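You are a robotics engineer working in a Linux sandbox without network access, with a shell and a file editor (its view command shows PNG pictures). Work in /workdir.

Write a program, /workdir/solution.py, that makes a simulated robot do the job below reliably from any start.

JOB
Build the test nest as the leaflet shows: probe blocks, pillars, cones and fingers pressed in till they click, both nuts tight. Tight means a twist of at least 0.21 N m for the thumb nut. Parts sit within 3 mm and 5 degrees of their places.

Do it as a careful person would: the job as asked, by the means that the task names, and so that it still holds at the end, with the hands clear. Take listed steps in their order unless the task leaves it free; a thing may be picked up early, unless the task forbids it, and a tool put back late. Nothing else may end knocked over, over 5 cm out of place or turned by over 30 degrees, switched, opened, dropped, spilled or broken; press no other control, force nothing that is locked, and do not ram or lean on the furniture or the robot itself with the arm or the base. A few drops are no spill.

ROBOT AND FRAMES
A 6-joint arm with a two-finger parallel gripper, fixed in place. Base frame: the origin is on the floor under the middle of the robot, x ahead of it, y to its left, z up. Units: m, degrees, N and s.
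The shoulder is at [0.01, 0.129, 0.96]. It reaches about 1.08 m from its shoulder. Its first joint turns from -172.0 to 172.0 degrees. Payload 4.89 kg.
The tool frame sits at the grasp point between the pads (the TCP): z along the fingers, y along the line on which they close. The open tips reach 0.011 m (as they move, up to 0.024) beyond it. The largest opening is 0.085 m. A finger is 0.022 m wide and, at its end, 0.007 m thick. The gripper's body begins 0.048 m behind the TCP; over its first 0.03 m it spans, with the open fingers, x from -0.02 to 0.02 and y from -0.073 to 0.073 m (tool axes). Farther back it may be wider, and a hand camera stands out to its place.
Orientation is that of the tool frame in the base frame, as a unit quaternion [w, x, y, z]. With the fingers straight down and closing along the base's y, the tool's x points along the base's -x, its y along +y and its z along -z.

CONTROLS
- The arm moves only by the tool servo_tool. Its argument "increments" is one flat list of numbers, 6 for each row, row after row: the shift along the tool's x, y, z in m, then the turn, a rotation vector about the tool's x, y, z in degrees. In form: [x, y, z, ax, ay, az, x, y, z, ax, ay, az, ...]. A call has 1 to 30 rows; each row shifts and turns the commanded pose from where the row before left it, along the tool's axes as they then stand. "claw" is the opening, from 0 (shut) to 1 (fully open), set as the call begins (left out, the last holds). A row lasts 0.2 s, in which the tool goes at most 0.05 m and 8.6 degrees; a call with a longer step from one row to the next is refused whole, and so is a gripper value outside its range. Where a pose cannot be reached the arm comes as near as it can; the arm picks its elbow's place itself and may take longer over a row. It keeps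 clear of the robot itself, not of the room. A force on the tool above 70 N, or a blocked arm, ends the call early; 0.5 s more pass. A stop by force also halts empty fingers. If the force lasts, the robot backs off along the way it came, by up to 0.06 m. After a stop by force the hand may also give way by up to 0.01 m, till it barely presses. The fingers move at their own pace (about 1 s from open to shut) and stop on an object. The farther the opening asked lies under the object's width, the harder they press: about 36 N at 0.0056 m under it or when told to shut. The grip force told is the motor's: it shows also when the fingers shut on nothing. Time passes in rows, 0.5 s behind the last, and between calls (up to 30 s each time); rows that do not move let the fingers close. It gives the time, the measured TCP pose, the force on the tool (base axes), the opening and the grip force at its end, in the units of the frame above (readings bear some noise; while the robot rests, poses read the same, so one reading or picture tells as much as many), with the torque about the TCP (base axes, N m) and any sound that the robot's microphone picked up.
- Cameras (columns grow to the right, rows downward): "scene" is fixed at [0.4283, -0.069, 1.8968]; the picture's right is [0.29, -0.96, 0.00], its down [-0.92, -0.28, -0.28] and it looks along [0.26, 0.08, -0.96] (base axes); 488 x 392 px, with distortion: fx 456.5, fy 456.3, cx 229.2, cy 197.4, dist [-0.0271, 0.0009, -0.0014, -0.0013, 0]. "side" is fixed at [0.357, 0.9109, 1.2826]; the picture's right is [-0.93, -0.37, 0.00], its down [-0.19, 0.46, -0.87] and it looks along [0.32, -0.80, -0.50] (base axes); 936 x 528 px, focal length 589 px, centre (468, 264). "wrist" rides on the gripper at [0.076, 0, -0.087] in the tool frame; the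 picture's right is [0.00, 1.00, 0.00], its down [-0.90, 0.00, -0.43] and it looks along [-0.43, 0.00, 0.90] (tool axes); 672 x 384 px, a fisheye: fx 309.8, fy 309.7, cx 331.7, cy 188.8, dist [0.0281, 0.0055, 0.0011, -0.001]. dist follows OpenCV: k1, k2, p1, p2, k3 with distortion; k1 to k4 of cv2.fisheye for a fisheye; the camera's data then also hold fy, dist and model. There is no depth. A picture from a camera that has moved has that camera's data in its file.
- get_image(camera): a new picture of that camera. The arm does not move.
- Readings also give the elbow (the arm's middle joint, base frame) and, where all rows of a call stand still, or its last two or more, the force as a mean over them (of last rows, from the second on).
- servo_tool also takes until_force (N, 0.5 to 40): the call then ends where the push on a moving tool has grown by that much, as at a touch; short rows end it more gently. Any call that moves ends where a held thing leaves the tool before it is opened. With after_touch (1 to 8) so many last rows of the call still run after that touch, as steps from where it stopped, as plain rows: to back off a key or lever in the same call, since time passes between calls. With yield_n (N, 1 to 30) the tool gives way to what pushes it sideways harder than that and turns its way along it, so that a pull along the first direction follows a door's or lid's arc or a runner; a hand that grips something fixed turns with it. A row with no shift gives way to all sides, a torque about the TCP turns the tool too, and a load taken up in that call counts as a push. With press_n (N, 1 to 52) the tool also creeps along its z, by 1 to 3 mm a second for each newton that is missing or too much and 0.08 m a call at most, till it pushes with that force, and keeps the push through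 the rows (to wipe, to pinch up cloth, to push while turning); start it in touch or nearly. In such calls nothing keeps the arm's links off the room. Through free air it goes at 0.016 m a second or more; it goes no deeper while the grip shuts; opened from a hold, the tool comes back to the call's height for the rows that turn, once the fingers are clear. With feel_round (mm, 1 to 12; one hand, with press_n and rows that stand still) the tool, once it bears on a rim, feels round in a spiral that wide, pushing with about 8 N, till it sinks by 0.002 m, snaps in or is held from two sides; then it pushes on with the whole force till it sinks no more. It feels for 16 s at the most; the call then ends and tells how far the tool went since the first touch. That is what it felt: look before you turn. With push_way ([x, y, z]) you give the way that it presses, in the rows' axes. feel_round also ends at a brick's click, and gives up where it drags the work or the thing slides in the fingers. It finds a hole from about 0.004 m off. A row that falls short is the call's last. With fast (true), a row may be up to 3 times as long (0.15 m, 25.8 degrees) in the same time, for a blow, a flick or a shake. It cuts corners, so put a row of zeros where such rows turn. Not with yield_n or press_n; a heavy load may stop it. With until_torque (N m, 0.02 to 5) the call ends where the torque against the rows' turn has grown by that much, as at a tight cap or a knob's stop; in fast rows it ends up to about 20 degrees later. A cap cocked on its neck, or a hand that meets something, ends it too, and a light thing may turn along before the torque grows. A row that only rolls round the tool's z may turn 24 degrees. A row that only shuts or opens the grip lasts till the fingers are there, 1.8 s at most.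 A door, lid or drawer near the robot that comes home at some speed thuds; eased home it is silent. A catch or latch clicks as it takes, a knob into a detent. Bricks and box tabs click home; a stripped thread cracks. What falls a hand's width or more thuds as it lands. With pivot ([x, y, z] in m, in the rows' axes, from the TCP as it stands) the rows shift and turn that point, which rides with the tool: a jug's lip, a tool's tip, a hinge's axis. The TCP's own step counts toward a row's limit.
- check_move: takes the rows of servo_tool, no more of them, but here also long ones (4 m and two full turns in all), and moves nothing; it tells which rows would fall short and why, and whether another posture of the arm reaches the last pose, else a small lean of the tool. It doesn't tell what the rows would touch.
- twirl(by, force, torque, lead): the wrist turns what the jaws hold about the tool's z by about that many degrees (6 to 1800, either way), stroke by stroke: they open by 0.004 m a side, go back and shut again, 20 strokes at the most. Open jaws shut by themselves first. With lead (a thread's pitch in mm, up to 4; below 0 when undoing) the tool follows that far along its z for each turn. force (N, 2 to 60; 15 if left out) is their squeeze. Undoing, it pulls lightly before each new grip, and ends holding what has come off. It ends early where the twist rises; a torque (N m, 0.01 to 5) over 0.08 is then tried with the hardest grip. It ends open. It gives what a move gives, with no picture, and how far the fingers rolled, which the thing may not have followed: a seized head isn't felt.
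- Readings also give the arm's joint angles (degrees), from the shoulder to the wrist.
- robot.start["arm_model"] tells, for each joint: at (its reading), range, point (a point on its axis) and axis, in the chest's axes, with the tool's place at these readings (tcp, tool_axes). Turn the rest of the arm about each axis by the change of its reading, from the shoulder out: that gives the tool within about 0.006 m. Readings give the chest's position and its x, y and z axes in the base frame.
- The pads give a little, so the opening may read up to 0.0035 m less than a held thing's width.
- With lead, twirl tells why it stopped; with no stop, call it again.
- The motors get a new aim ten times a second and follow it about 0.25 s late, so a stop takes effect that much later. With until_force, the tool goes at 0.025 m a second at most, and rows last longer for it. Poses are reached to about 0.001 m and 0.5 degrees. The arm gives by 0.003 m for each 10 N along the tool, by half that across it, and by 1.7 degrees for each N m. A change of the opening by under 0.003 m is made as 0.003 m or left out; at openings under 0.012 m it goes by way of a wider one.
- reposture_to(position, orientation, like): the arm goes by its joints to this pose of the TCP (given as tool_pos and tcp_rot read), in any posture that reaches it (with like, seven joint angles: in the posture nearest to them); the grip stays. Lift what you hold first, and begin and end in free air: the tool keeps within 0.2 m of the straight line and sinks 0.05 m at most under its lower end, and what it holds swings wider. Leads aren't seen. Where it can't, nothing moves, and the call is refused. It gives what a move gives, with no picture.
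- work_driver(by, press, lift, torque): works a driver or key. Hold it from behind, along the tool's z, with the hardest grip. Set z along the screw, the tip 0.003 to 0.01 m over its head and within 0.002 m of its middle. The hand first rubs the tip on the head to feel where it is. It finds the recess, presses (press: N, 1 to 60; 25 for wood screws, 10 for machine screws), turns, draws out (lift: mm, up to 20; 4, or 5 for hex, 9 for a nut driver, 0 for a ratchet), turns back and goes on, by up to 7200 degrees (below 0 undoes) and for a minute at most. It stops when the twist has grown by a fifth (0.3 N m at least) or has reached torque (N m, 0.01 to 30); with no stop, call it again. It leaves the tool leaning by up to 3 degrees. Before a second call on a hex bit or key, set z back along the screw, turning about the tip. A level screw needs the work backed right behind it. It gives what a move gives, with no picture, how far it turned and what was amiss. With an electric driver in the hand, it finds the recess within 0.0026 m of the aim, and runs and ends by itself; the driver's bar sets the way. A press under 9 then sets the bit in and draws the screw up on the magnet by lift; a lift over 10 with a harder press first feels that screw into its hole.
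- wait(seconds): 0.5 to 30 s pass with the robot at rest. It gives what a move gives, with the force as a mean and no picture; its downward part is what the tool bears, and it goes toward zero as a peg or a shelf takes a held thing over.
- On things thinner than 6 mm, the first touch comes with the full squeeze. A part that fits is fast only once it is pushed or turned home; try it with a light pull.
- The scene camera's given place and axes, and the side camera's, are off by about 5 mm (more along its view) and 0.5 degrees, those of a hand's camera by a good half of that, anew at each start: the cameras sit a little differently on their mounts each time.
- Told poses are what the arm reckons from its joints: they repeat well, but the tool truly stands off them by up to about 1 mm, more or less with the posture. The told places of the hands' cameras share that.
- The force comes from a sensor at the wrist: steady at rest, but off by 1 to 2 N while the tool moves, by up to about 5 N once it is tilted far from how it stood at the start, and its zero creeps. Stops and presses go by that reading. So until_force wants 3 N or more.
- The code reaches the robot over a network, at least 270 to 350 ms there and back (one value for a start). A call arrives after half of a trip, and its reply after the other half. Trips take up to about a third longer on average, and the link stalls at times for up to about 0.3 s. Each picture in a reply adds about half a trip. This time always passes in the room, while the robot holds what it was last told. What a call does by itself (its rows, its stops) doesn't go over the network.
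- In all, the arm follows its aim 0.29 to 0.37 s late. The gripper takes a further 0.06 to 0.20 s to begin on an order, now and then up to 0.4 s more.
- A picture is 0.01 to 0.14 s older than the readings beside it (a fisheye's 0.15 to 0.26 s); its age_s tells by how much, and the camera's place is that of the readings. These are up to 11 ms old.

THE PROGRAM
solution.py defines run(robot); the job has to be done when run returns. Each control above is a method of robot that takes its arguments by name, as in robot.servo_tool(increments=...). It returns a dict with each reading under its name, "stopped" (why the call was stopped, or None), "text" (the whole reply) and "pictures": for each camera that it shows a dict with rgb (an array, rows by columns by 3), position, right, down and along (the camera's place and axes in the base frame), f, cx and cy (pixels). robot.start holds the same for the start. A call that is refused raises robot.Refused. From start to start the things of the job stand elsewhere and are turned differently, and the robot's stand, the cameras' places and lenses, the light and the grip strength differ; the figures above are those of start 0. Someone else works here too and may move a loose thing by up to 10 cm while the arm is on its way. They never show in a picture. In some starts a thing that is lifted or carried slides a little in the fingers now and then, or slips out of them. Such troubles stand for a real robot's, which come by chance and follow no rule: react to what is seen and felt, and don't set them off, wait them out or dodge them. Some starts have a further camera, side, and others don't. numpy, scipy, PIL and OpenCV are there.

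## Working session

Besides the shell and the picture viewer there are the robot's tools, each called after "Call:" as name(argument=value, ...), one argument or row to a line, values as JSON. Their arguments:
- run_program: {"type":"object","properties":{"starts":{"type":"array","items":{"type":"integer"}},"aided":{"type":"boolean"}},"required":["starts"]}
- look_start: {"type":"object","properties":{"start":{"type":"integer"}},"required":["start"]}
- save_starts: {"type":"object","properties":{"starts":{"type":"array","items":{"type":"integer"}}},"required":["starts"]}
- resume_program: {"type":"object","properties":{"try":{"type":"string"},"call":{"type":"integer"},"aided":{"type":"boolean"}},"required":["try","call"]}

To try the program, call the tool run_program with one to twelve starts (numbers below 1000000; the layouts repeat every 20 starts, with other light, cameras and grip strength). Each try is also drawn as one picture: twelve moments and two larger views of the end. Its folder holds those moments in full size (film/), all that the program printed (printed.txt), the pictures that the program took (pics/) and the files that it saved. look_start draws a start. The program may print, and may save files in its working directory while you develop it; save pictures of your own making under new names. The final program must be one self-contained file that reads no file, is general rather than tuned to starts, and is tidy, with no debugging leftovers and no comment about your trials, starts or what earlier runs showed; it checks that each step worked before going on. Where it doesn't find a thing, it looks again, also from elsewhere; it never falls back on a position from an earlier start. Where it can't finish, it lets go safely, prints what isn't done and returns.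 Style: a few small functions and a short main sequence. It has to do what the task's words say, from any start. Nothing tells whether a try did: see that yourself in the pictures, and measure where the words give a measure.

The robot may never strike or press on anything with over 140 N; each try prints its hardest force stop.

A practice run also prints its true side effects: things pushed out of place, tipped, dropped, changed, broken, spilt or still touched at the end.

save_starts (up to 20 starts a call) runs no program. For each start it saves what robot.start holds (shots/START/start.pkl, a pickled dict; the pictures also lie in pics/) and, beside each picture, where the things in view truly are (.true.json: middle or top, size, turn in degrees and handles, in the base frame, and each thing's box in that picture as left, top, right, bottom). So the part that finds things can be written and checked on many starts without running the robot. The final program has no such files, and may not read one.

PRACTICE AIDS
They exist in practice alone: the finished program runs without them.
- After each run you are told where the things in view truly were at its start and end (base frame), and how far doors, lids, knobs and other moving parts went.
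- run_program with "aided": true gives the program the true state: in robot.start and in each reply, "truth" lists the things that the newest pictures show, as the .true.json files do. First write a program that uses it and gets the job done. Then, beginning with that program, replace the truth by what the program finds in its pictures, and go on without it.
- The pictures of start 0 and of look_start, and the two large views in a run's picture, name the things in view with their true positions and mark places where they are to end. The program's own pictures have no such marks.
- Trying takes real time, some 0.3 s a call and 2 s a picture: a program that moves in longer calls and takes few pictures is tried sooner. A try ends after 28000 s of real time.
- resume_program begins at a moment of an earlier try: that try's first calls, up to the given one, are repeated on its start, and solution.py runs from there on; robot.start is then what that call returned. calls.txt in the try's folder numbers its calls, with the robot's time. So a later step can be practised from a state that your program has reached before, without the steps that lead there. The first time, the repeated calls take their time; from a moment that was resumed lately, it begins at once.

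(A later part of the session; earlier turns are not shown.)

```bash
cd /workdir; cat src/e_reach.py src/f_grasp.py src/g_arm.py
```

```text
# ------------------------------------------------------------------ where the arm can go

SHOULDER = np.array([60.0, 0, 960])
UPPER_ARM, FOREARM, SIDESTEP, WRIST, HAND = 425, 392, 134, 100, 242
JOINT_SHELLS = np.array([np.r_[disc(45, -depth), disc(20, -depth)] for depth in (100, 95, 80, 70)])
NO_LOAD = np.zeros((1, 3))
JOINT_RANGES = np.array([(-165, 165), (-90, 107), (12, 159), (-61, 268), (13, 167), (-171, 171)])


def arm_plane(pan):
    """The normal of the plane that the arm bends in, and the direction in it at an angle from upright."""
    out = np.array([np.cos(pan), np.sin(pan), 0])
    return np.array([-out[1], out[0], 0]), lambda a: np.sin(a) * out + np.cos(a) * Z


def linkage(joints):
    """The tool's pose at these joint angles, and the middles of the joints from the elbow on."""
    pan, lift, elbow, bend, swing, roll = np.radians(joints)
    side, ray = arm_plane(pan)
    ahead, up = ray(lift + elbow - bend + np.pi / 2), ray(lift + elbow - bend)
    chain = SHOULDER + np.cumsum([UPPER_ARM * ray(lift), FOREARM * ray(lift + elbow), SIDESTEP * side, WRIST * ahead], 0)
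    z = np.cos(swing) * side - np.sin(swing) * up
    x = -np.cos(roll) * ahead - np.sin(roll) * np.cross(z, ahead)
    return pose(np.c_[x, np.cross(z, x), z], chain[-1] + HAND * z), chain


def joints_for(T):
    """The joint angles for a tool pose, elbow up."""
    x, z = T[:3, 0], T[:3, 2]
    wrist = T[:3, 3] - HAND * z - SHOULDER
    pan = np.arctan2(wrist[1], wrist[0]) - np.arcsin(min(SIDESTEP / np.hypot(*wrist[:2]), 1))
    side, ray = arm_plane(pan)
    pitch = np.arctan2(-z @ ray(np.pi / 2), -z[2])
    ahead = ray(pitch + np.pi / 2)
    far, high = (wrist - WRIST * ahead) @ np.c_[ray(np.pi / 2), Z]
    elbow = np.arccos(np.clip((far ** 2 + high ** 2 - UPPER_ARM ** 2 - FOREARM ** 2) / (2 * UPPER_ARM * FOREARM), -1, 1))
    lift = np.arctan2(far, high) - np.arctan2(FOREARM * np.sin(elbow), UPPER_ARM + FOREARM * np.cos(elbow))
    return np.degrees([pan, lift, elbow, lift + elbow - pitch, np.arccos(np.clip(z @ side, -1, 1)),
                       np.arctan2(-x @ np.cross(z, ahead), -x @ ahead)])


def in_reach(T):
    joints = joints_for(T)
    return ((joints > JOINT_RANGES[:, 0]) & (joints < JOINT_RANGES[:, 1])).all()


def raised(T, height):
    return shift(z=height) @ T


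def steps(A, B, length):
    """Poses on the straight way from A to B, at most that far apart."""
    way = between(A, B)
    count = int(max(norm(way[:3]) / length, norm(way[3:]) / 8)) + 1
    return [A @ twist(way * (i + 1) / count) for i in range(count)]


def swing(A, B, length, straight):
    """Poses on the way from A to B, at most that far apart, turned as if all joints turned evenly.

    The tool goes straight, or else along the arc that those joints give.
    """
    first, last = joints_for(A), joints_for(B)
    count = int(abs(last - first).max() * 6 / length) // 2 + 1
    while True:
        poses = [linkage(joints)[0] for joints in np.linspace(first, last, count + 1)[1:]]
        if straight:
            poses = [pose(T[:3, :3], place) for T, place in zip(poses, np.linspace(A[:3, 3], B[:3, 3], count + 1)[1:])]
        ways = np.array([between(*pair) for pair in zip([A] + poses, poses)])
        excess = max(norm(ways[:, :3], axis=1).max() / length, norm(ways[:, 3:], axis=1).max() / min(length / 3.5, 8))
        if excess <= 1:
            return poses
        count = int(count * excess) + 1


def is_clear(ground, T, opening, spread):
    """Whether the arm reaches a pose and stands free in it, the finger pads by that much to all sides."""
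    if not in_reach(T):
        return False
    pads, links, body = hand_points(round(opening))
    return (ground.clearance(placed(T, pads), spread) > -1.5 and ground.clearance(placed(T, links), spread + 3) > 2
            and ground.clearance(placed(T, body), 15) > 4
            and ground.clearance((linkage(joints_for(T))[1][:, None] + JOINT_SHELLS).reshape(-1, 3), 25) > 0)


def is_roomy(ground, T, opening, load):
    """Whether the hand and its load can pass through a pose with room to spare."""
    return is_clear(ground, raised(T, -15), opening, 12) and ground.clearance(placed(T, load), 12) > 15


def exits(ground, T, opening, load):
    """Poses with room to spare that a straight line leads to from T, the nearest first."""
    inward = unit((SHOULDER - T[:3, 3]) * (1, 1, 0))
    for rise, pulls in [(r, (0, r / 2, r)) for r in (0, 25, 50, 80, 120, 170, 230)] + [(200, (200,))]:
        for pull in pulls:
            U = shift(*inward * pull + Z * rise) @ T
            if in_reach(U) and (not pull or all(is_clear(ground, P, opening, 2) and ground.clearance(placed(P, load), 2) > 0
                                                for P in steps(T, U, 10))):
                if is_roomy(ground, U, opening, load):
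                    yield U
                break


def route(ground, start, goal, opening, load):
    """Poses that lead from start to goal and clear everything, or None. A load goes slowly and, if it can, straight."""
    pairs = product(exits(ground, start, opening, load), exits(ground, goal, opening, load))
    pairs = sorted(pairs, key=lambda pair: norm(pair[0] - start) + norm(pair[1] - goal))
    pace, manners = (47, [False]) if load is NO_LOAD else (20, [True, False])
    for straight, (A, B) in product(manners, pairs):
        if all(is_roomy(ground, T, opening, load) for T in swing(A, B, 20, straight)):
            return steps(start, A, pace) + swing(A, B, pace, straight) + steps(B, goal, min(pace, 30))
    return None


# ------------------------------------------------------------------ choosing a grasp

DOWN = turn(Y, 180)
TILTS = (0, 5, -5, 10, -10, 15, -15, 20, -20, 30, -30, 40, -40, 50, -50)


@dataclass
class Grasp:
    hold: np.ndarray   # the tool's pose in the thing's frame
    width: float
    worth: float
    short: float = 0   # how far over its place the thing has to be let go
    rough: bool = False  # the thing may turn as the fingers close
    spread: int = 5    # the room that the pads have around them

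    @property
    def opening(self):
        return self.width + (7 if self.spread > 1 else 4.5)

    def pads(self, T):
        """Where the open finger tips are when the thing is at pose T."""
        return placed(T @ self.hold, [(0, side * (self.opening / 2 + 3), tip(self.opening)) for side in (-1, 1)])


def pinches(thing):
    """Where two fingers can close on a thing, in its frame: (direction, width, points of contact midway)."""
    kind, up = thing.kind, thing.pose[2, :3]
    low, high = kind.solids[0].min(axis=0), kind.solids[0].max(axis=0)
    if is_round(kind):
        line = np.arange(0.5, kind.solids[0][20, 2])[:, None] * Z
        ways = [turn(Z, yaw)[:3, 0] for yaw in range(0, 180, 15)] if abs(up[2]) > 0.9 else [unit(np.cross(Z, up))]
        found = [(way, high[0] - low[0], line) for way in ways]
    else:
        grid = [np.arange(a + 1.5, b, 3) for a, b in zip(low, high)]
        found = [(way, high[k] - low[k], np.array(list(product(*grid[:k], [kind.middle[k]], *grid[k + 1:]))))
                 for k, way in enumerate((X, Y, Z)[:2 + (kind is BAR)])]
    if kind.pegs:
        ends = np.repeat([(x, 0, (kind.top - kind.peg_length) / 2) for x in kind.pegs], 8, axis=0)
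        found.append((Z, kind.top + kind.peg_length, ends))
    return [(way, width, contact) for way, width, contact in found if abs(way @ up) < 0.55 and width < 60]


def rough_pinches(thing):
    """Pinches for a round thing that lies hemmed in: askew, or by the ends of its body, above the peg."""
    kind, up = thing.kind, thing.pose[2, :3]
    if not is_round(kind) or abs(up[2]) > 0.5:
        return
    corners, length = np.concatenate(kind.solids), kind.solids[0][20, 2]
    across = unit(np.cross(Z, up)), np.linspace(1, length - 1, 6), 30
    lengthwise = Z, np.repeat([-kind.peg_length, kind.top], 3), 24
    for (way, stretch, most), share in product((across, lengthwise), (-1, -0.5, 0.5, 1)):
        askew, contact = placed(turn(up, share * most), way), stretch[:, None] * Z
        low, high = (corners @ askew).min(), (corners @ askew).max()
        if high - low < 60:
            yield askew, high - low, contact + askew * ((low + high) / 2 - contact.mean(axis=0) @ askew)
    if kind is PILLAR:
        yield Z, length, np.tile(kind.middle + 5.3 * up, (6, 1))


def plate_grasps(kind):
    (x, y, z), yaw, width, short = kind.hold
    for tilt, flip in product((0, 8, -8, 15, -15), (0, 180)):
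        frame = shift(x, y, z) @ turn(Z, yaw + flip) @ DOWN @ turn(Y, tilt)
        yield Grasp(frame @ shift(z=-tip(width) - 11 * np.sin(np.radians(abs(tilt)))), width, 1 - abs(tilt) / 30, short)


def grasps(thing, goal_up, margin, steepest, rough):
    """Ways to hold a thing that is to be set down with its direction goal_up pointing up.

    The pads stay clear of what it rests on now, and by margin of what it will rest on.
    The hand then leans by no more than steepest.
    """
    up, body = thing.pose[2, :3], thing.kind.solids[0]
    floors = [(up, (body @ up).min() + 0.5), (goal_up, (body @ goal_up).min() + margin)]
    for (across, width, contact), tilt in product((rough_pinches if rough else pinches)(thing), TILTS):
        above_peg = rough and across is Z
        down = unit((up @ across) * across - up)
        frame = pose(np.c_[np.cross(across, down), across, down], contact.mean(axis=0)) @ turn(Y, tilt)
        slant = angle(-frame[:3, 2], goal_up)
        x, _, z = placed(inv(frame), contact).T
        for offset in () if slant > steepest else range(-8, 9) if steepest > 30 else (0,):
            corners = placed(frame, tile(22, width + 13, 0, offset))
            depths = [((corners @ n).min() - level) / -(frame[:3, 2] @ n) for n, level in floors]
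            deepest = min(*depths, z.min() + (2 - 11 * abs(np.sin(np.radians(tilt))) if above_peg else 20))
            for depth in deepest - np.array([0, 2.5, 5, 8]):
                firmness = min(np.clip(np.minimum(11 - abs(x - offset), depth - z) / 2, 0, 1).sum() / 12, 1)
                short = max(0.5 - margin - (depths[1] - depth) * np.cos(np.radians(slant)), 0)
                worth = firmness - (tilt ** 2 + slant ** 2) / 30000 - (abs(offset) / 2 + deepest - depth + 3 * short) / 100
                for flip in (0, 180) if firmness > 0.25 else ():
                    yield Grasp(frame @ shift(offset, 0, depth - tip(width)) @ turn(Z, flip), width, worth, short, rough)


def backed_off(T, distance):
    """A tool pose drawn back upward, square to the line on which the fingers close."""
    return shift(*unit(Z - T[2, 1] * T[:3, 1]) * distance) @ T


def is_workable(ground, T, grasp, spread, rise):
    return (is_clear(ground, T, grasp.opening, spread) and is_clear(ground, T, grasp.width, 1)
            and all(is_clear(ground, backed_off(T, d), grasp.opening, spread) for d in (10, 28, max(rise, 45) + 5)))


def choose_grasp(thing, goals, ground, candidates, rise):
    """The best grasp that can take a thing and bring it to one of these poses: (grasp, goal), or None."""
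    candidates = [replace(grasp, spread=spread, worth=grasp.worth - cost)
                  for grasp in candidates for spread, cost in ((5, 0), (3, 0.1), (1, 0.3))]
    dead_ends = Counter()
    for grasp in sorted(candidates, key=lambda grasp: -grasp.worth) if goals else ():
        taking, attitude = thing.pose @ grasp.hold, tuple(grasp.hold[:3, :3].round(2).ravel())
        if dead_ends[attitude] >= 4 or not is_workable(ground, taking, grasp, grasp.spread, 45):
            continue
        for spread in (8, 2):
            open_to = [goal for goal in goals
                       if is_workable(ground, raised(goal @ grasp.hold, grasp.short), grasp, spread, rise)]
            if open_to:
                return grasp, min(open_to, key=lambda goal: strain(goal @ grasp.hold, taking))
        dead_ends[attitude] += 1
    return None


def strain(T, other, travel=0.3):
    """How far the joints at a pose are from an easy posture, and from those at another pose."""
    joints = joints_for(T)
    return norm((joints - (0, 0, 80, 0, 90, 0)) * (0, 0, 1, 0, 1, 0.3)) + travel * norm(joints - joints_for(other))


# ------------------------------------------------------------------ moving the arm

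NUT_PITCH, NUT_TORQUE = 1.25, 0.3


class Setback(Exception):
    """Something went otherwise than planned."""


class Unfinished(Exception):
    """The job cannot be brought any further."""


class Arm:
    def __init__(self, robot):
        self.robot = robot
        self.read(robot.start)

    def read(self, reply):
        w, x, y, z = reply['tcp_rot']
        self.pose = pose(Rotation.from_quat([x, y, z, w]).as_matrix(), 1000 * np.array(reply['tool_pos']))
        self.opening, self.stopped, self.text = 1000 * reply['opening'], reply['stopped'], reply['text']
        self.fell_short = 'out of reach' in self.text
        self.is_empty = self.opening < 4

    def call(self, control, **arguments):
        try:
            reply = getattr(self.robot, control)(**arguments)
        except self.robot.Refused as refusal:
            raise Setback(f'{control} was refused: {refusal}')
        self.read(reply)
        return reply

    def follow(self, poses, **options):
        """Pass through these poses. Tells whether the arm got to the end without a stop."""
        rows = [between(A, B) / (1000, 1000, 1000, 1, 1, 1) for A, B in zip([self.pose] + poses, poses)]
        for i in range(0, len(rows), 30):
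            self.call('servo_tool', increments=np.ravel(rows[i:i + 30]).tolist(), **options)
            if self.stopped or self.fell_short:
                return False
        return True

    def travel(self, poses):
        if not self.follow(poses):
            raise Setback(f'the arm was stopped on its way: {self.stopped or "out of reach"}')

    def move(self, T):
        self.travel(steps(self.pose, T, 20))

    def feel_to(self, T, force=5):
        """Move gently to a pose, or until something is touched. Tells whether something was."""
        return not self.follow(steps(self.pose, T, 3), until_force=force)

    def press(self, force, feel=4):
        """Press straight down, feeling round for the hole. Tells whether it clicked."""
        self.call('servo_tool', increments=[0.0] * 12, press_n=force, push_way=(-self.pose[2, :3]).tolist(),
                  **({'feel_round': feel} if feel else {}))
        return 'snap' in self.text or 'click' in self.text

    def twirl(self, by):
        """Turn a nut along its thread. Tells how far it went, and whether it has become tight."""
        reply = self.call('twirl', by=by, force=20, torque=NUT_TORQUE, lead=np.sign(by) * NUT_PITCH)
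        return reply['fingers rolled'], 'rose to the torque' in self.text

    def grip(self, opening):
        self.call('servo_tool', increments=[0.0] * 18, claw=min(opening / 85, 1))
```

```bash
cd /workdir; cat src/h_cell.py src/z_main.py
```

```text
# ------------------------------------------------------------------ knowing where things are

SURE = 0.63  # the agreement from which on a small thing counts as seen
UNSEEN = Thing(Kind('all that may stand there', [box(900, 1600, 0, 125, 700), np.r_[
    tile(400, 1600, 0, 960), tile(250, 1600, 260, 1035)]], []), [], shift(z=TABLE))


def camera_poses(target, distance):
    """Tool poses that turn the camera on a point, in groups from straight above to well aslant."""
    bearing = np.degrees(np.arctan2(target[1], target[0]))
    for lean, sides in ((0, (0,)), (12, (0,)), (24, (0, 60, -60)), (36, (0, 60, -60))):
        yield [shift(*target) @ turn(Z, bearing + side) @ turn(Y, -lean) @ turn(Z, yaw) @ turn(X, 180)
               @ shift(z=-distance) @ turn(X, -8) @ inv(CAMERA) for side in sides for yaw in range(0, 360, 30)]


def dark_clutter(views, things):
    """Points on the rests and trays that stand among the known things."""
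    image, places = mosaic(views, Ground([]), 14, 3)
    dark = ndimage.binary_opening(image.max(axis=2) < 0.55, np.ones((3, 3)))
    return places[dark & (Ground(things).at(places, 20) < TABLE + 1)]


class Cell:
    """The arm, its camera, and what is known of the things on the table."""

    def __init__(self, robot):
        self.arm, self.lens = Arm(robot), Lens()
        self.things, self.hints, self.clutter = [], [], ()
        self.misses = []  # where finger tips came down in vain
        self.unclicked = 0  # presses in vain since the last click
        self.held = None  # the thing in the hand, its pose in the tool's frame

    def one(self, kind):
        return next(thing for thing in self.things if thing.kind is kind)

    def seated(self, kind):
        return sum(thing.seated for thing in self.things if thing.kind is kind)

    def ground(self, without=None):
        return Ground([thing for thing in self.things if thing is not without], self.clutter)

    def tops(self, without=None):
        """The ground that small things may rest on."""
        return Ground([thing for thing in self.things if thing.kind.large and thing.kind is not LEAFLET
                       and thing is not without])

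    def go(self, goal, ground):
        """Bring the tool to a pose by a way that clears everything."""
        arm, held = self.arm, self.held
        load = placed(held.pose, surface(held.kind.solids, 10)) if held else NO_LOAD
        poses = route(ground, arm.pose, goal, arm.opening, load)
        if poses is None:
            raise Setback('no free way leads there')
        arm.travel([B for A, B in zip([arm.pose] + poses, poses) if not np.allclose(A, B)] + [goal])

    def picture(self):
        return View(self.arm.robot.get_image(camera='wrist')['pictures']['wrist'], self.lens, self.arm.opening)

    def look(self, target, distance, ground, sides=(0,)):
        """Pictures of a point from as nearly above as the arm can, moved sideways by each of sides."""
        arm, mark = self.arm, np.array([[*target[:2], max(target[2] + 12, ground.at(target))]])
        for group in camera_poses(target, distance):
            for T in sorted(filter(in_reach, group), key=lambda T: strain(T, arm.pose, 1)):
                stops = [T @ shift(y=side) for side in sides]
                if all(is_roomy(ground, U, arm.opening, NO_LOAD)
                       and ground.in_sight(mark, placed(U, CAMERA[:3, 3]))[0] for U in stops):
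                    views = []
                    for U in stops:
                        self.go(U, ground)
                        views.append(self.picture())
                    return views
        return self.look(target, distance + 40, ground, sides) if distance < 400 else []

    def scan(self, stagger):
        """Pictures of the whole table."""
        self.arm.grip(0)
        ground, views, way = Ground(self.things + [UNSEEN]), [], -1 if self.arm.pose[1, 3] > 0 else 1
        for x in (450, 630, 810):
            for y in range(-520, 560, 210)[::way]:
                views += self.look(np.array([x + stagger / 2, y + stagger, TABLE]), 330, ground)
            way = -way
        tint = np.median([np.percentile(view.rgb[40:230, 100:570], 70, axis=(0, 1)) for view in views], axis=0)
        self.lens.tint = tint / tint.mean()
        return views

    def take_stock(self, views, kinds):
        """Find all loose things of these kinds anew in pictures of the whole table."""
        self.things = [thing for thing in self.things if thing.seated or thing.kind not in kinds]
        self.hints = [hint for hint in self.hints if hint.kind not in kinds]
        ground, mosaics = Ground([]) if kinds[0].large else self.tops(), {}
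        for kind in kinds:
            missing = kind.count - sum(thing.kind is kind for thing in self.things)
            found = search(kind, views, self.things, ground, mosaics)[:missing + 4] if missing else []
            sure = [thing for thing in found[:missing] if thing.score > 0.44]
            if missing and not sure and kind in FIXTURES:
                raise Setback(f'the {kind.name} was not found')
            self.things += sure
            self.hints += [thing for thing in found[len(sure):] if thing.score > 0.25]

    def survey(self, stagger=0):
        views = self.scan(stagger)
        if not self.lens.calibrated:
            self.take_stock(views, FIXTURES)
            self.calibrate()
        self.take_stock(views, LARGE_KINDS)
        for kind in FIXTURES:
            self.one(kind).seated = True
        self.take_stock(views, SMALL_KINDS)
        self.clutter = dark_clutter(views, self.things)

    def calibrate(self):
        """Learn how the camera sits on its mount, from pictures of the base taken from all sides."""
        base, ground, views = self.one(BASE), self.ground(), []
        above = [T for distance, lean, first in ((230, 0, 0), (300, 2, 1))
                 for T in list(camera_poses(base.middle, distance))[lean][first:12:3]
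                 if is_roomy(ground, T, self.arm.opening, NO_LOAD)]
        for T in sorted(above, key=lambda T: joints_for(T)[5]):
            self.go(T, ground)
            views.append(self.picture())
        body, holes = base.marks[:1], base.marks[1:]
        T = fit(body, base.pose, views, (10, 10, 0, 0, 0, 5), 10, mount_slack=(3, 3, 0, 0.1, 0.1, 0.1))
        for reach in (4, 2, 2):
            T = fit(holes, T, views, (3, 3, 0, 0, 0, 1), reach, mount_slack=(3, 3, 3, 0.4, 0.4, 0.4))
            T = max(T, T @ turn(Z, 180), key=lambda T: agreement(holes, T, views))
        if agreement(holes, T, views) < 0.5:
            self.lens.mount = np.eye(4)
            raise Setback('the holes of the base were not made out')
        base.pose, base.seated, self.lens.calibrated = T, True, True

    def inspect(self, thing, least=SURE, chase=True):
        """Look closely where a thing was seen. Gives the thing as it is now, or None if it is gone."""
        large = thing.kind.large
        self.arm.grip(0)
        views = self.look(thing.middle, 240 if large else 175, self.ground(), (-45, 45) if large else (-35, 35))
        self.track(views)
        self.things = [other for other in self.things if other is not thing]
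        self.hints = [hint for hint in self.hints if hint is not thing]
        if not views:
            return None
        tops, least = self.tops(), least - 0.15 * large
        found = identify(thing, views, tops, 9)
        if found.score < 0.75 - 0.2 * large:
            nearby = search(thing.kind, views, self.things, Ground([]) if large else tops, {})[:2]
            found = max([found] + [identify(other, views, tops, 3) for other in nearby], key=lambda other: other.score)
        if found.score < least - 0.1 or any(is_same_place(found, other) for other in self.things):
            return None
        self.things.append(found)
        if chase and norm(found.middle - thing.middle) > 30:
            return self.inspect(found, least, False)
        if found.score < least:
            self.hints.append(self.things.pop())
            return None
        self.review_neighbours(found, views, tops)
        return found

    def review_neighbours(self, thing, views, tops):
        for other in self.things:
            if other is not thing and not other.kind.large and not other.seated and norm(other.middle - thing.middle) < 70:
                fresh = identify(other, views, tops, 4.5)
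                if fresh.score > SURE and not is_same_place(fresh, thing):
                    other.marks, other.pose, other.score = fresh.marks, fresh.pose, fresh.score

    def track(self, views):
        """Follow the holder and the base, which slide under a push, with all that sits on them."""
        for host in (self.one(HOLDER), self.one(BASE)):
            if any(norm((view.pose[:3, 3] - host.middle)[:2]) < 180 for view in views):
                ground = self.ground(host)
                seen = refined(host, views, ground)
                if seen.score > max(0.6, agreement(host.marks, host.pose, views, ground) + 0.15 + 0.15 * (host.kind is BASE)):
                    change = seen.pose @ inv(host.pose)
                    for thing in [thing for thing in self.things if covers(host, thing.middle) and thing.middle[2] > TABLE + 7]:
                        thing.pose = change @ thing.pose

    def relocate(self, host):
        self.arm.grip(0)
        self.track(self.look(host.middle, 240, self.ground(), (-45, 45)))

    def missed(self, thing):
        """How often the fingers have tried in vain to take a thing where it is."""
        return sum(norm(miss - thing.middle) < 30 for miss in self.misses) // 2

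    def loose(self, kind):
        """Loose things of a kind as they were last seen, the handiest first, and then what else may be one."""
        things = [thing for thing in self.things if thing.kind is kind and not thing.seated]
        things.sort(key=lambda thing: -thing.score - (abs(thing.pose[2, 2]) > 0.9) - covers(self.one(BASE), thing.middle))
        hints = [hint for hint in self.hints if hint.kind is kind]
        return sorted(things + hints, key=self.missed)


# ------------------------------------------------------------------ the job

STEPS = ([(RED, BASE, shift(-40, 18) @ turn(Z, 90)), (YELLOW, BASE, shift(34, 22)), (BLUE, BASE, shift(0, -28))]
         + [(PILLAR, BASE, shift(*p)) for p in PILLAR_HOLES] + [(CARRIER, BASE, shift(z=25))]
         + [(CONE, CARRIER, shift(*p, 8)) for p in CONE_HOLES] + [(BOARD, CARRIER, shift(z=8))]
         + [(SLEEVE, BASE, shift(*p, 33)) for p in RODS] + [(BAR, BASE, shift(z=73))]
         + [(NUT, BASE, shift(*p, 85)) for p in RODS] + [(FINGER, BAR, shift(*p, 12)) for p in FINGER_HOLES])


def plan_room(cell, thing):
    """A move that takes away a loose neighbour of a thing, or None."""
    for other in list(cell.things):
        if other is not thing and not other.kind.large and not other.seated and covers(thing, other.middle, 35):
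            other = cell.inspect(other)
            move = other and (plan_laying(cell, other) or plan_standing(cell, other) or plan_laying(cell, other, True))
            if move:
                return move
    return None


def advance(cell, kind, host, seat):
    """Look for a part of a kind, all over the table if need be, and bring it one move nearer to its seat."""
    for stagger, least in ((None, SURE), (50, SURE), (-50, SURE - 0.07), (0, SURE - 0.14)):
        if stagger is not None:
            cell.survey(stagger)
        for thing in cell.loose(kind):
            thing = cell.inspect(thing, least)
            if not thing:
                continue
            if not kind.pegs and kind is not NUT and sits_at(thing, cell.one(host).pose @ seat):
                thing.pose, thing.seated = cell.one(host).pose @ seat, True
                return
            move = plan_next(cell, thing, host, seat)
            if not move or cell.missed(thing) % 2:
                move = plan_room(cell, thing) or plan_next(cell, thing, host, seat)
            if move:
                return carry_out(cell, move)
    raise Unfinished(f'no {kind.name} can be taken')


def install(cell, kind, host, seat):
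    """Move parts until one more of a kind sits in the nest."""
    before, setbacks = cell.seated(kind), 0
    for _ in range(16):
        try:
            if setbacks % 3 == 2:
                cell.relocate(cell.one(BASE))
            advance(cell, kind, host, seat)
        except Setback as setback:
            setbacks += 1
            print(f'Trying again: {setback}.')
        if cell.seated(kind) > before:
            return
    raise Unfinished(f'the {kind.name} could not be fitted')


def find_things(cell):
    for stagger in (0, 50, -50):
        try:
            return cell.survey(stagger)
        except Setback as setback:
            print(f'Looking again: {setback}.')
    raise Unfinished('the base, the holder and the leaflet were not all found')


def run(robot):
    cell, done = Cell(robot), 0
    try:
        find_things(cell)
        for step in STEPS:
            install(cell, *step)
            done += 1
        print('The test nest is built.')
    except Unfinished as reason:
        print(f'Stopped: {reason}. Not fitted: {", ".join(kind.name for kind, _, _ in STEPS[done:])}.')
    with suppress(Setback):
        cell.arm.move(raised(cell.arm.pose, 80))
```

```bash
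cd /workdir; cat src/i_handle.py; cat harness.py build.py
```

```text
# ------------------------------------------------------------------ handling a part

RACK = {RED: [shift(-75, 30) @ turn(Z, 90)], BLUE: [shift(-5, 30)], YELLOW: [shift(70, 30)],
        PILLAR: [shift(*p) for p in PILLAR_RACK], CONE: [shift(*p) for p in BLOCK_RACK + PILLAR_RACK],
        FINGER: [shift(*p, 52) for p in FINGER_RACK]}
FREE_SPOTS = [shift(x, y) for y in (-5, -70) for x in (0, 50, -50)]
ROD_TOP = 98
NUT_TRAVEL = 8  # from where a nut rests on its rod to where it is tight
FIRM = 0.4  # the worth of a grasp that is good enough as it is


@dataclass
class Move:
    thing: Thing
    grasp: Grasp
    host: Thing        # what it is put on
    goal: np.ndarray   # its pose there, in the host's frame
    rise: float        # how far over that pose it hangs free
    finish: callable


def turnings(kind):
    return [turn(Z, yaw) for yaw in (range(0, 360, 15) if is_round(kind) else (0,) if kind.hold else (0, 180))]


def entry(kind, seat):
    """How far over its seat a part begins to engage."""
    if kind in (CARRIER, SLEEVE, BAR, NUT):
        return ROD_TOP - seat[2, 3]
    return CONE.top if kind is BOARD else kind.peg_length


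def plan(cell, thing, host, goals, goal_up, margin, steepest, rise, finish, rough=False):
    kind = thing.kind
    candidates = list(plate_grasps(kind) if kind.hold else grasps(thing, goal_up, margin, steepest, rough))
    for grasp in candidates if cell.missed(thing) else ():
        grasp.worth -= 0.2 * (norm(grasp.pads(thing.pose)[:, None] - cell.misses, axis=2) < 4).sum()
    choice = choose_grasp(thing, [host.pose @ goal for goal in goals], cell.ground(thing), candidates, rise)
    return choice and Move(thing, choice[0], host, inv(host.pose) @ choice[1], rise, finish)


def best_of(moves):
    return max(filter(None, moves), key=lambda move: move.grasp.worth, default=None)


def vacant(cell, thing, spots, room):
    """Those places on the holder that have nothing near them."""
    holder, ground = cell.one(HOLDER), cell.ground(thing)
    return [spot for spot in spots if ground.at(placed(holder.pose @ spot, disc(room, 0)), 15).max() < (holder.pose @ spot)[2, 3] + 3
            and norm(placed(holder.pose @ spot, (0, 0, 0))[:2] - thing.middle[:2]) > 5]


def is_askew(thing):
    """Whether a thing leans on something, so that its tilt is not well known."""
    up = abs(thing.pose[2, :3])
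    return thing.kind is not FINGER and up.max() < 0.995 and not (is_round(thing.kind) and up[2] < 0.05)


def plan_fitting(cell, thing, host, seat):
    """The move that takes a part to its seat. One with pegs may be stood up on the way."""
    kind = thing.kind
    if thing.pose[2, 2] > 0.8:
        margin, steepest = 2.5, angle(thing.pose[:3, 2], Z) + (0.5 if kind is NUT else 21)
    elif kind.pegs and kind is not FINGER and not cell.unclicked:
        margin, steepest = 1.5, 86
    else:
        return None
    finish = press_in if kind.pegs else screw_on if kind is NUT else lower_on
    return plan(cell, thing, host, [seat @ R for R in turnings(kind)], Z, margin, steepest, entry(kind, seat) + 14, finish)


def plan_standing(cell, thing):
    """The move that stands a part up on the holder."""
    kind = thing.kind
    spots = vacant(cell, thing, RACK.get(kind, FREE_SPOTS), 10)
    goals = [spot @ R for spot in spots for R in turnings(kind)]
    return plan(cell, thing, cell.one(HOLDER), goals, Z, 1 - 0.63 * kind.peg_length, 76, kind.peg_length + 14, set_down)


def lying_sides(thing):
    """Those of a thing's directions that may point up when it is laid down. A bar is let go past its tipping point."""
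    up = thing.pose[2, :3]
    if thing.kind is BAR:
        return [placed(turn(X, roll), up) for roll in (40, -40)]
    if is_round(thing.kind):
        return [unit(up * (1, 1, 0))] if abs(up[2]) < 0.9 else [X, Y, -X, -Y]
    return [Y * np.sign(up[1])] if abs(up[1]) > 0.5 else [Y, -Y]


def plan_laying(cell, thing, rough=False):
    """The move that lays a part on the holder, if possible well turned for standing it up."""
    kind, holder = thing.kind, cell.one(HOLDER)
    spots = [shift(0, -40)] if kind.large else vacant(cell, thing, FREE_SPOTS, 15)[:2]
    for yaws in [(0, 180)] if kind.large else [(0, 30, -30, 60, -60), (90, -90, 180)]:
        moves = []
        for side in lying_sides(thing):
            level = unit(np.cross(side, Z))
            lying = np.array([level, np.cross(side, level), side])
            rest = pose(lying, -lying @ kind.middle + Z * np.ptp(kind.solids[0] @ side) / 2)
            goals = [spot @ turn(Z, yaw) @ rest for spot in spots for yaw in yaws]
            moves.append(plan(cell, thing, holder, goals, side, 0.5, 55, 25, set_down, rough))
        if any(moves):
            return best_of(moves)
    return None


def plan_next(cell, thing, host, seat):
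    """The next move for a part: to its seat if it can be held well for that, else onto the holder."""
    kind, onward = thing.kind, None
    if kind.large or not is_askew(thing):
        onward = plan_fitting(cell, thing, cell.one(host), seat)
        if kind.hold or onward and (thing.pose[2, 2] > 0.8 or onward.grasp.worth > FIRM):
            return onward
        onward = best_of([onward, None if kind.large else plan_standing(cell, thing)])
    if onward and (is_upright(thing) or onward.grasp.worth > FIRM or covers(cell.one(HOLDER), thing.middle, -20)):
        return onward
    laying = plan_laying(cell, thing)
    if onward and not (laying and laying.grasp.worth > onward.grasp.worth + 0.2):
        return onward
    return laying or plan_laying(cell, thing, rough=True)


# ------------------------------------------------------------------ carrying moves out

def pick(cell, move):
    """Take a thing as planned and lift it clear."""
    arm, thing, grasp = cell.arm, move.thing, move.grasp
    T = thing.pose @ grasp.hold
    arm.grip(grasp.opening)
    cell.go(backed_off(T, 32), cell.ground())
    if arm.feel_to(T):
        arm.move(backed_off(arm.pose, 1))
    short = arm.pose[2, 3] - T[2, 3]
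    reached = short < (5.5 if thing.kind.hold else 3.5 if is_round(thing.kind) and not cell.missed(thing) else 7)
    if reached:
        arm.grip(0)
    if not reached or not (5 if grasp.rough else grasp.width - 4.5) < arm.opening < grasp.width + 2:
        trouble = f'shut to {arm.opening:.1f} mm on' if reached else f'stopped {short:.0f} mm short of'
        cell.misses += list(grasp.pads(thing.pose))
        arm.grip(grasp.opening)
        arm.move(backed_off(arm.pose, 45))
        raise Setback(f'the fingers {trouble} the {thing.kind.name}')
    in_hand = inv(arm.pose) @ thing.pose
    in_hand[1, 3] = inv(grasp.hold)[1, 3]
    cell.things.remove(thing)
    cell.held = replace(thing, pose=in_hand)
    arm.move(raised(arm.pose, 20 + thing.kind.peg_length * is_upright(thing)))


def aim(cell, move):
    """Hang the held thing over its goal and see whether it has slid. Gives the tool's pose for that goal."""
    arm, held, goal = cell.arm, cell.held, move.host.pose @ move.goal
    cell.go(raised(goal @ inv(held.pose), move.rise), cell.ground())
    if arm.is_empty:
        raise Setback(f'the {held.kind.name} has slipped out')
    view, T = cell.picture(), arm.pose @ held.pose
    seen = fit(held.marks, T, [view], (1.5, 0.3, 3, 0, 1, 0), 8, frame=arm.pose @ shift(z=tip(arm.opening) - 5))
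    if norm(seen[:3, 3] - T[:3, 3]) > 2.5 and agreement(held.marks, seen, [view]) > 0.55:
        held.pose = inv(arm.pose) @ seen
    return goal @ inv(held.pose)


def let_go(cell, move, seated):
    """Open the fingers, note that the held thing is at its goal, and draw the hand up."""
    arm, thing = cell.arm, replace(cell.held, pose=move.host.pose @ move.goal, seated=seated, score=1)
    if arm.is_empty:
        raise Setback(f'the {thing.kind.name} has slipped out')
    arm.grip(move.grasp.opening)
    cell.things.append(thing)
    cell.held = None
    clear = backed_off(arm.pose, max(move.rise, 45))
    if not arm.follow(steps(arm.pose, clear, 40)):
        arm.follow(steps(arm.pose, clear, 10))
    return thing


def set_down(cell, move):
    arm, depth = cell.arm, move.thing.kind.peg_length * (move.goal[2, 2] > 0.9)
    T = aim(cell, move)
    arm.move(raised(T, depth + 4))
    arm.feel_to(raised(T, move.grasp.short - 1), 4)
    for nudge in (lambda: arm.feel_to(raised(T, move.grasp.short - 1), 6), lambda: arm.press(10, feel=3)):
        if depth and arm.pose[2, 3] - T[2, 3] > (depth + move.grasp.short) / 2 and not arm.is_empty:
            nudge()
    let_go(cell, move, False)


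def press_in(cell, move):
    arm = cell.arm
    for feel in (4, 6):
        T = aim(cell, move)
        arm.move(raised(T, move.rise - 11))
        clicked = arm.press(25, feel)
        if not clicked and abs(arm.pose[2, 3] - T[2, 3]) < 2.5 and not arm.is_empty:
            clicked = arm.press(32, feel=0) or arm.feel_to(raised(arm.pose, 6), 6)
        if clicked:
            arm.is_empty, cell.unclicked = False, 0
            let_go(cell, move, True)
            return
        arm.move(raised(arm.pose, move.rise))
    cell.unclicked += 1
    raise Setback(f'the {move.thing.kind.name} did not click')


def lower_on(cell, move):
    """Thread a part onto its guides. Held off its middle it may wedge, and then its far side is dipped."""
    arm, held = cell.arm, cell.held
    T = aim(cell, move)
    arm.move(raised(T, move.rise - 10))
    arm.feel_to(raised(T, move.grasp.short - 1), 5)
    for _ in range(6):
        now = arm.pose @ held.pose
        height = now[2, 3] - (T @ held.pose)[2, 3]
        if height < move.grasp.short + 2.5 or arm.is_empty:
            return check_seat(cell, let_go(cell, move, True))
        if height > move.rise - 20:
            arm.press(10)
        else:
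            dip = twist(np.r_[0, 0, 0, 0.02 * np.cross(Z, now[:3, 3] - arm.pose[:3, 3])])
            U = shift(*now[:3, 3]) @ dip @ shift(*-now[:3, 3]) @ arm.pose
            arm.move(U)
            arm.feel_to(raised(U, move.grasp.short - 1 - height), 12)
    arm.move(raised(T, move.rise))
    raise Setback(f'the {held.kind.name} did not go down')


def sits_at(thing, T):
    """Whether a thing lies at a pose, or at one that comes to the same."""
    turned = min(norm(between(T @ R, thing.pose)[3:]) for R in turnings(thing.kind))
    return norm(thing.middle - placed(T, thing.kind.middle)) < 3.5 and turned < (10 if is_round(thing.kind) else 4.5)


def check_seat(cell, thing):
    """Look whether a plate lies where it was let go. If it does not, it counts as loose again."""
    if not thing.kind.large:
        return
    known = cell.things
    found = cell.inspect(thing, 0.55)
    if found and not sits_at(found, thing.pose):
        found.seated = False
        raise Setback(f'the {thing.kind.name} does not sit right')
    cell.things = known


def screw_on(cell, move):
    arm = cell.arm
    T = aim(cell, move)
    arm.move(raised(T, move.rise - 10))
    arm.feel_to(raised(T, 3), 4)
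    if arm.pose[2, 3] - T[2, 3] > 9 and not arm.is_empty:
        arm.press(8)
    if arm.is_empty or not 2 < arm.pose[2, 3] - T[2, 3] < 12.5:
        arm.move(raised(T, move.rise))
        raise Setback('the thumb nut did not go onto its rod')
    level, travel = arm.pose[2, 3], 0
    for _ in range(8):
        rolled, tight = arm.twirl(1800)
        travel += rolled / 360 * NUT_PITCH
        if tight and travel > 0.75 * NUT_TRAVEL:
            let_go(cell, move, True)
            return
        if tight:
            travel -= abs(arm.twirl(-360)[0]) / 360 * NUT_PITCH
        arm.feel_to(raised(arm.pose, level - min(travel, NUT_TRAVEL) - arm.pose[2, 3]))
    let_go(cell, move, False)
    raise Unfinished('the thumb nut does not get tight')


def put_back(cell, move):
    """Return the held thing to where it was taken from, or else lower it until it touches and let it go."""
    arm, holder = cell.arm, cell.one(HOLDER)
    with suppress(Setback):
        set_down(cell, replace(move, host=holder, goal=inv(holder.pose) @ move.thing.pose,
                               rise=24 + move.thing.kind.peg_length, grasp=replace(move.grasp, short=0)))
    if cell.held and not arm.is_empty:
        arm.feel_to(raised(arm.pose, TABLE - arm.pose[2, 3]))
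        arm.grip(move.grasp.opening)
        arm.follow(steps(arm.pose, backed_off(arm.pose, 60), 20))


def find_fallen(cell):
    """Look for the thing that has left the hand, first under it and then everywhere."""
    thing, cell.held = replace(cell.held, pose=cell.arm.pose @ cell.held.pose), None
    thing.pose = raised(thing.pose, cell.ground().at(thing.middle) + 8 - thing.middle[2])
    if not cell.inspect(thing):
        cell.survey()


def carry_out(cell, move):
    try:
        pick(cell, move)
        move.finish(cell, move)
    except Setback:
        if cell.held and not cell.arm.is_empty:
            put_back(cell, move)
        if cell.held:
            find_fallen(cell)
        raise


# ================= dev harness
import sys, pickle, time, base64, traceback
np.set_printoptions(precision=1, suppress=True, linewidth=200)
_KINDS = {k.name: k for k in LARGE_KINDS + SMALL_KINDS}
_S = dict(calls=0, pics=0, t=0, step=-1)
_STD = ('t','tool_pos','tcp_rot','wrist_force','ft_torque','opening','grip_force','joint angles','elbow','chest position','chest axes',"joints allow a turn about the tool's z of")
def _ser(ts): return [(t.kind.name, [s.marks is t.marks for s in t.kind.stances].index(True), t.pose, float(t.score), t.seated) for t in ts]
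def _des(L): return [Thing(_KINDS[a], _KINDS[a].stances[i].marks, T, s, se) for a, i, T, s, se in L]
def _d(t): return 'None' if t is None else '%s %s tilt%.0f yaw%.0f sc%.2f' % (t.kind.name, t.middle, angle(t.pose[:3, 2], Z), np.degrees(np.arctan2(*t.pose[1::-1, 0 if is_upright(t) else 2])), t.score)
class _Robot:
    def __init__(s, r): s.r = r; s.start = r.start; s.Refused = r.Refused
    def __getattr__(s, name):
        def f(**kw):
            _S['calls'] += 1
            o = getattr(s.r, name)(**kw)
            if name == 'get_image':
                _S['pics'] += 1; _S['truth'] = o.get('truth'); return o
            _S['t'] = o['t']
            extra = [l for l in o['text'].split('\n') if l.split(':')[0] not in _STD]
            k = {a: b for a, b in kw.items() if a not in ('increments', 'push_way')}
            if 'claw' in k: k['claw'] = round(k['claw'] * 85, 1)
            print('   %s c%d t%.0f n%d %s p%s F%s M%s o%.1f %s %s' % ('.' if not k and not extra else '-', _S['calls'], o['t'], len(kw.get('increments', ())) // 6, k or '', 1000 * np.array(o['tool_pos']), o['wrist_force'], o['ft_torque'], 1000 * o['opening'], o['stopped'] or '', ' | '.join(extra)))
            return o
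        return f
def _wrap(owner, name, after):
    f = getattr(owner, name) if owner else globals()[name]
    def g(*a, **k):
        r = f(*a, **k); after(r, *a, **k); return r
    setattr(owner, name, g) if owner else globals().__setitem__(name, g)
_LOG = []
def _state(cell): return dict(things=_ser(cell.things), hints=_ser(cell.hints), clutter=np.float32(cell.clutter), mount=cell.lens.mount, tint=cell.lens.tint, misses=cell.misses)
def _pic(v, cell):
    v.n = _S['pics']; pickle.dump(dict(rgb=v.rgb, told=v.told, focal=v.focal, middle=v.middle, bend=v.bend, free=np.packbits(v.free), state={k: x for k, x in _state(cell).items() if k != 'clutter'}, held=_ser([cell.held]) if cell.held else None, tool=cell.arm.pose, opening=cell.arm.opening), open('p%d.pkl' % v.n, 'wb'))
_wrap(Cell, 'picture', _pic)
_wrap(Cell, 'inspect', lambda r, cell, t: (print('  inspect p%d' % _S['pics'], _d(t), '->', _d(r)), pickle.dump(_ser([r] if r else []), open('r%d.pkl' % _S['pics'], 'wb'))))
_wrap(Cell, 'survey', lambda r, cell, *a: print('  survey p%d mount' % _S['pics'], between(np.eye(4), cell.lens.mount), *['\n    ' + _d(t) for t in cell.things], '\n    hints', [(t.kind.name, round(float(t.score), 2)) for t in cell.hints]))
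_wrap(None, 'next_move', lambda m, *a: print('  move', m.thing.kind.name, m.finish.__name__, 'goal', m.goal[:3, 3], 'up%.1f' % m.goal[2, 2], 'rough' * m.grasp.rough, 'w%.0f worth%.2f short%.1f spread%d' % (m.grasp.width, m.grasp.worth, m.grasp.short, m.grasp.spread), 'pick tilt%.0f cam%.1f' % (angle((m.thing.pose @ m.grasp.hold)[:3, 2], -Z), (m.thing.pose @ m.grasp.hold)[2, 0]), 'slant%.0f' % angle((m.goal @ m.grasp.hold)[:3, 2], -Z), 'at', (m.thing.pose @ m.grasp.hold)[:3, 3]))
_aim = aim
_wrap(None, 'fit', lambda r, marks, T, views, *a, **k: _S.__setitem__('fit', (marks, T, r, views)))
def aim(cell, move, *a):
    T = _aim(cell, move, *a); m, A, B, V = _S['fit']
    print('  aim p%d held' % _S['pics'], between(A, B), 'sc%.2f>%.2f' % (agreement(m, A, V), agreement(m, B, V)), 'T', T[:3, 3])
    _tr(replace(cell.held, pose=A))
    pickle.dump(_ser([replace(cell.held, pose=cell.arm.pose @ cell.held.pose), move.host]), open('r%d.pkl' % _S['pics'], 'wb'))
    return T
def _tr(t):
    if t is None or not _S.get('truth'): return
    P = placed(t.pose, np.concatenate(t.kind.solids)); c = (P.min(0) + P.max(0)) / 2
    L = [x for x in _S['truth'] if t.kind.name.split()[0] in x['name']]
    if L:
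        x = min(L, key=lambda x: norm(1000 * np.array(x['centre']) - c)); print('  truth', x['name'], 1000 * np.array(x['centre']) - c, 'tilt', x.get('tilt'), 'size', x.get('size'))
_wrap(Cell, 'inspect', lambda r, *a: _tr(r))
_install = install
def install(cell, kind, *a):
    _S['step'] += 1
    if _S['step'] < _FROM: return
    print('STEP %d %s c%d t%.0f real%.0f cpu%.0f' % (_S['step'], kind.name, _S['calls'], _S['t'], time.time() - _S['t0'], time.process_time()))
    pickle.dump((_state(cell), _S['calls'], _S['pics']), open('state%d.pkl' % _S['step'], 'wb'))
    if _S['step'] >= _TO: raise KeyboardInterrupt
    return _install(cell, kind, *a)
if _STATE:
    _survey = Cell.survey
    def _load(cell, *a):
        st, _S['calls'], _ = pickle.loads(base64.b64decode(_STATE))
        cell.things, cell.hints, cell.clutter = _des(st['things']), _des(st['hints']), st['clutter']
        cell.misses = st.get('misses', [])
        for k in FIXTURES: cell.one(k).seated = True
        cell.lens.mount, cell.lens.tint, cell.lens.calibrated = st['mount'], st['tint'], True
        Cell.survey = _survey
    Cell.survey = _load
_run = run
def run(robot):
    out = sys.stdout; sys.stdout = open('out.txt', 'w', buffering=1); _S['t0'] = time.time(); end = 'end'
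    try:
        _run(_Robot(robot))
    except KeyboardInterrupt as e:
        end = str(e) or end
    except Exception as e:
        end = repr(e); isinstance(e, Setback) or traceback.print_exc(file=sys.stdout)
    if robot.start.get('truth'):
        o = robot.get_image(camera='wrist'); pickle.dump(o.get('truth'), open('endtruth.pkl', 'wb'))
    print('END step %d t%.0f real%.0f cpu%.0f %s' % (_S['step'], _S['t'], time.time() - _S['t0'], time.process_time(), end))
    sys.stdout = out; print('step', _S['step'], end)
"""build.py final | dev [to] | resume RUN STEP [to]"""
import sys,glob,base64,pickle
src=''.join(open(f).read() for f in sorted(glob.glob('/workdir/src/*.py')))
a=[x for x in sys.argv[1:] if x!='x']; EXTRA='x' in sys.argv
if a[0]!='final':
    state,fr=None,0
    if a[0]=='resume':
        raw=open(f'/workdir/runs/{a[1]}/state{a[2]}.pkl','rb').read(); state=base64.b64encode(raw).decode(); fr=int(a[2]); print('call',pickle.loads(raw)[1]); a=a[2:]
    src+=f'\n_STATE,_FROM,_TO={state!r},{fr},{int(a[1]) if len(a)>1 else 99}\n'+(open('/workdir/extra.py').read() if EXTRA else '')+open('/workdir/harness.py').read()
compile(src,'s','exec'); open('/workdir/solution.py','w').write(src)
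```

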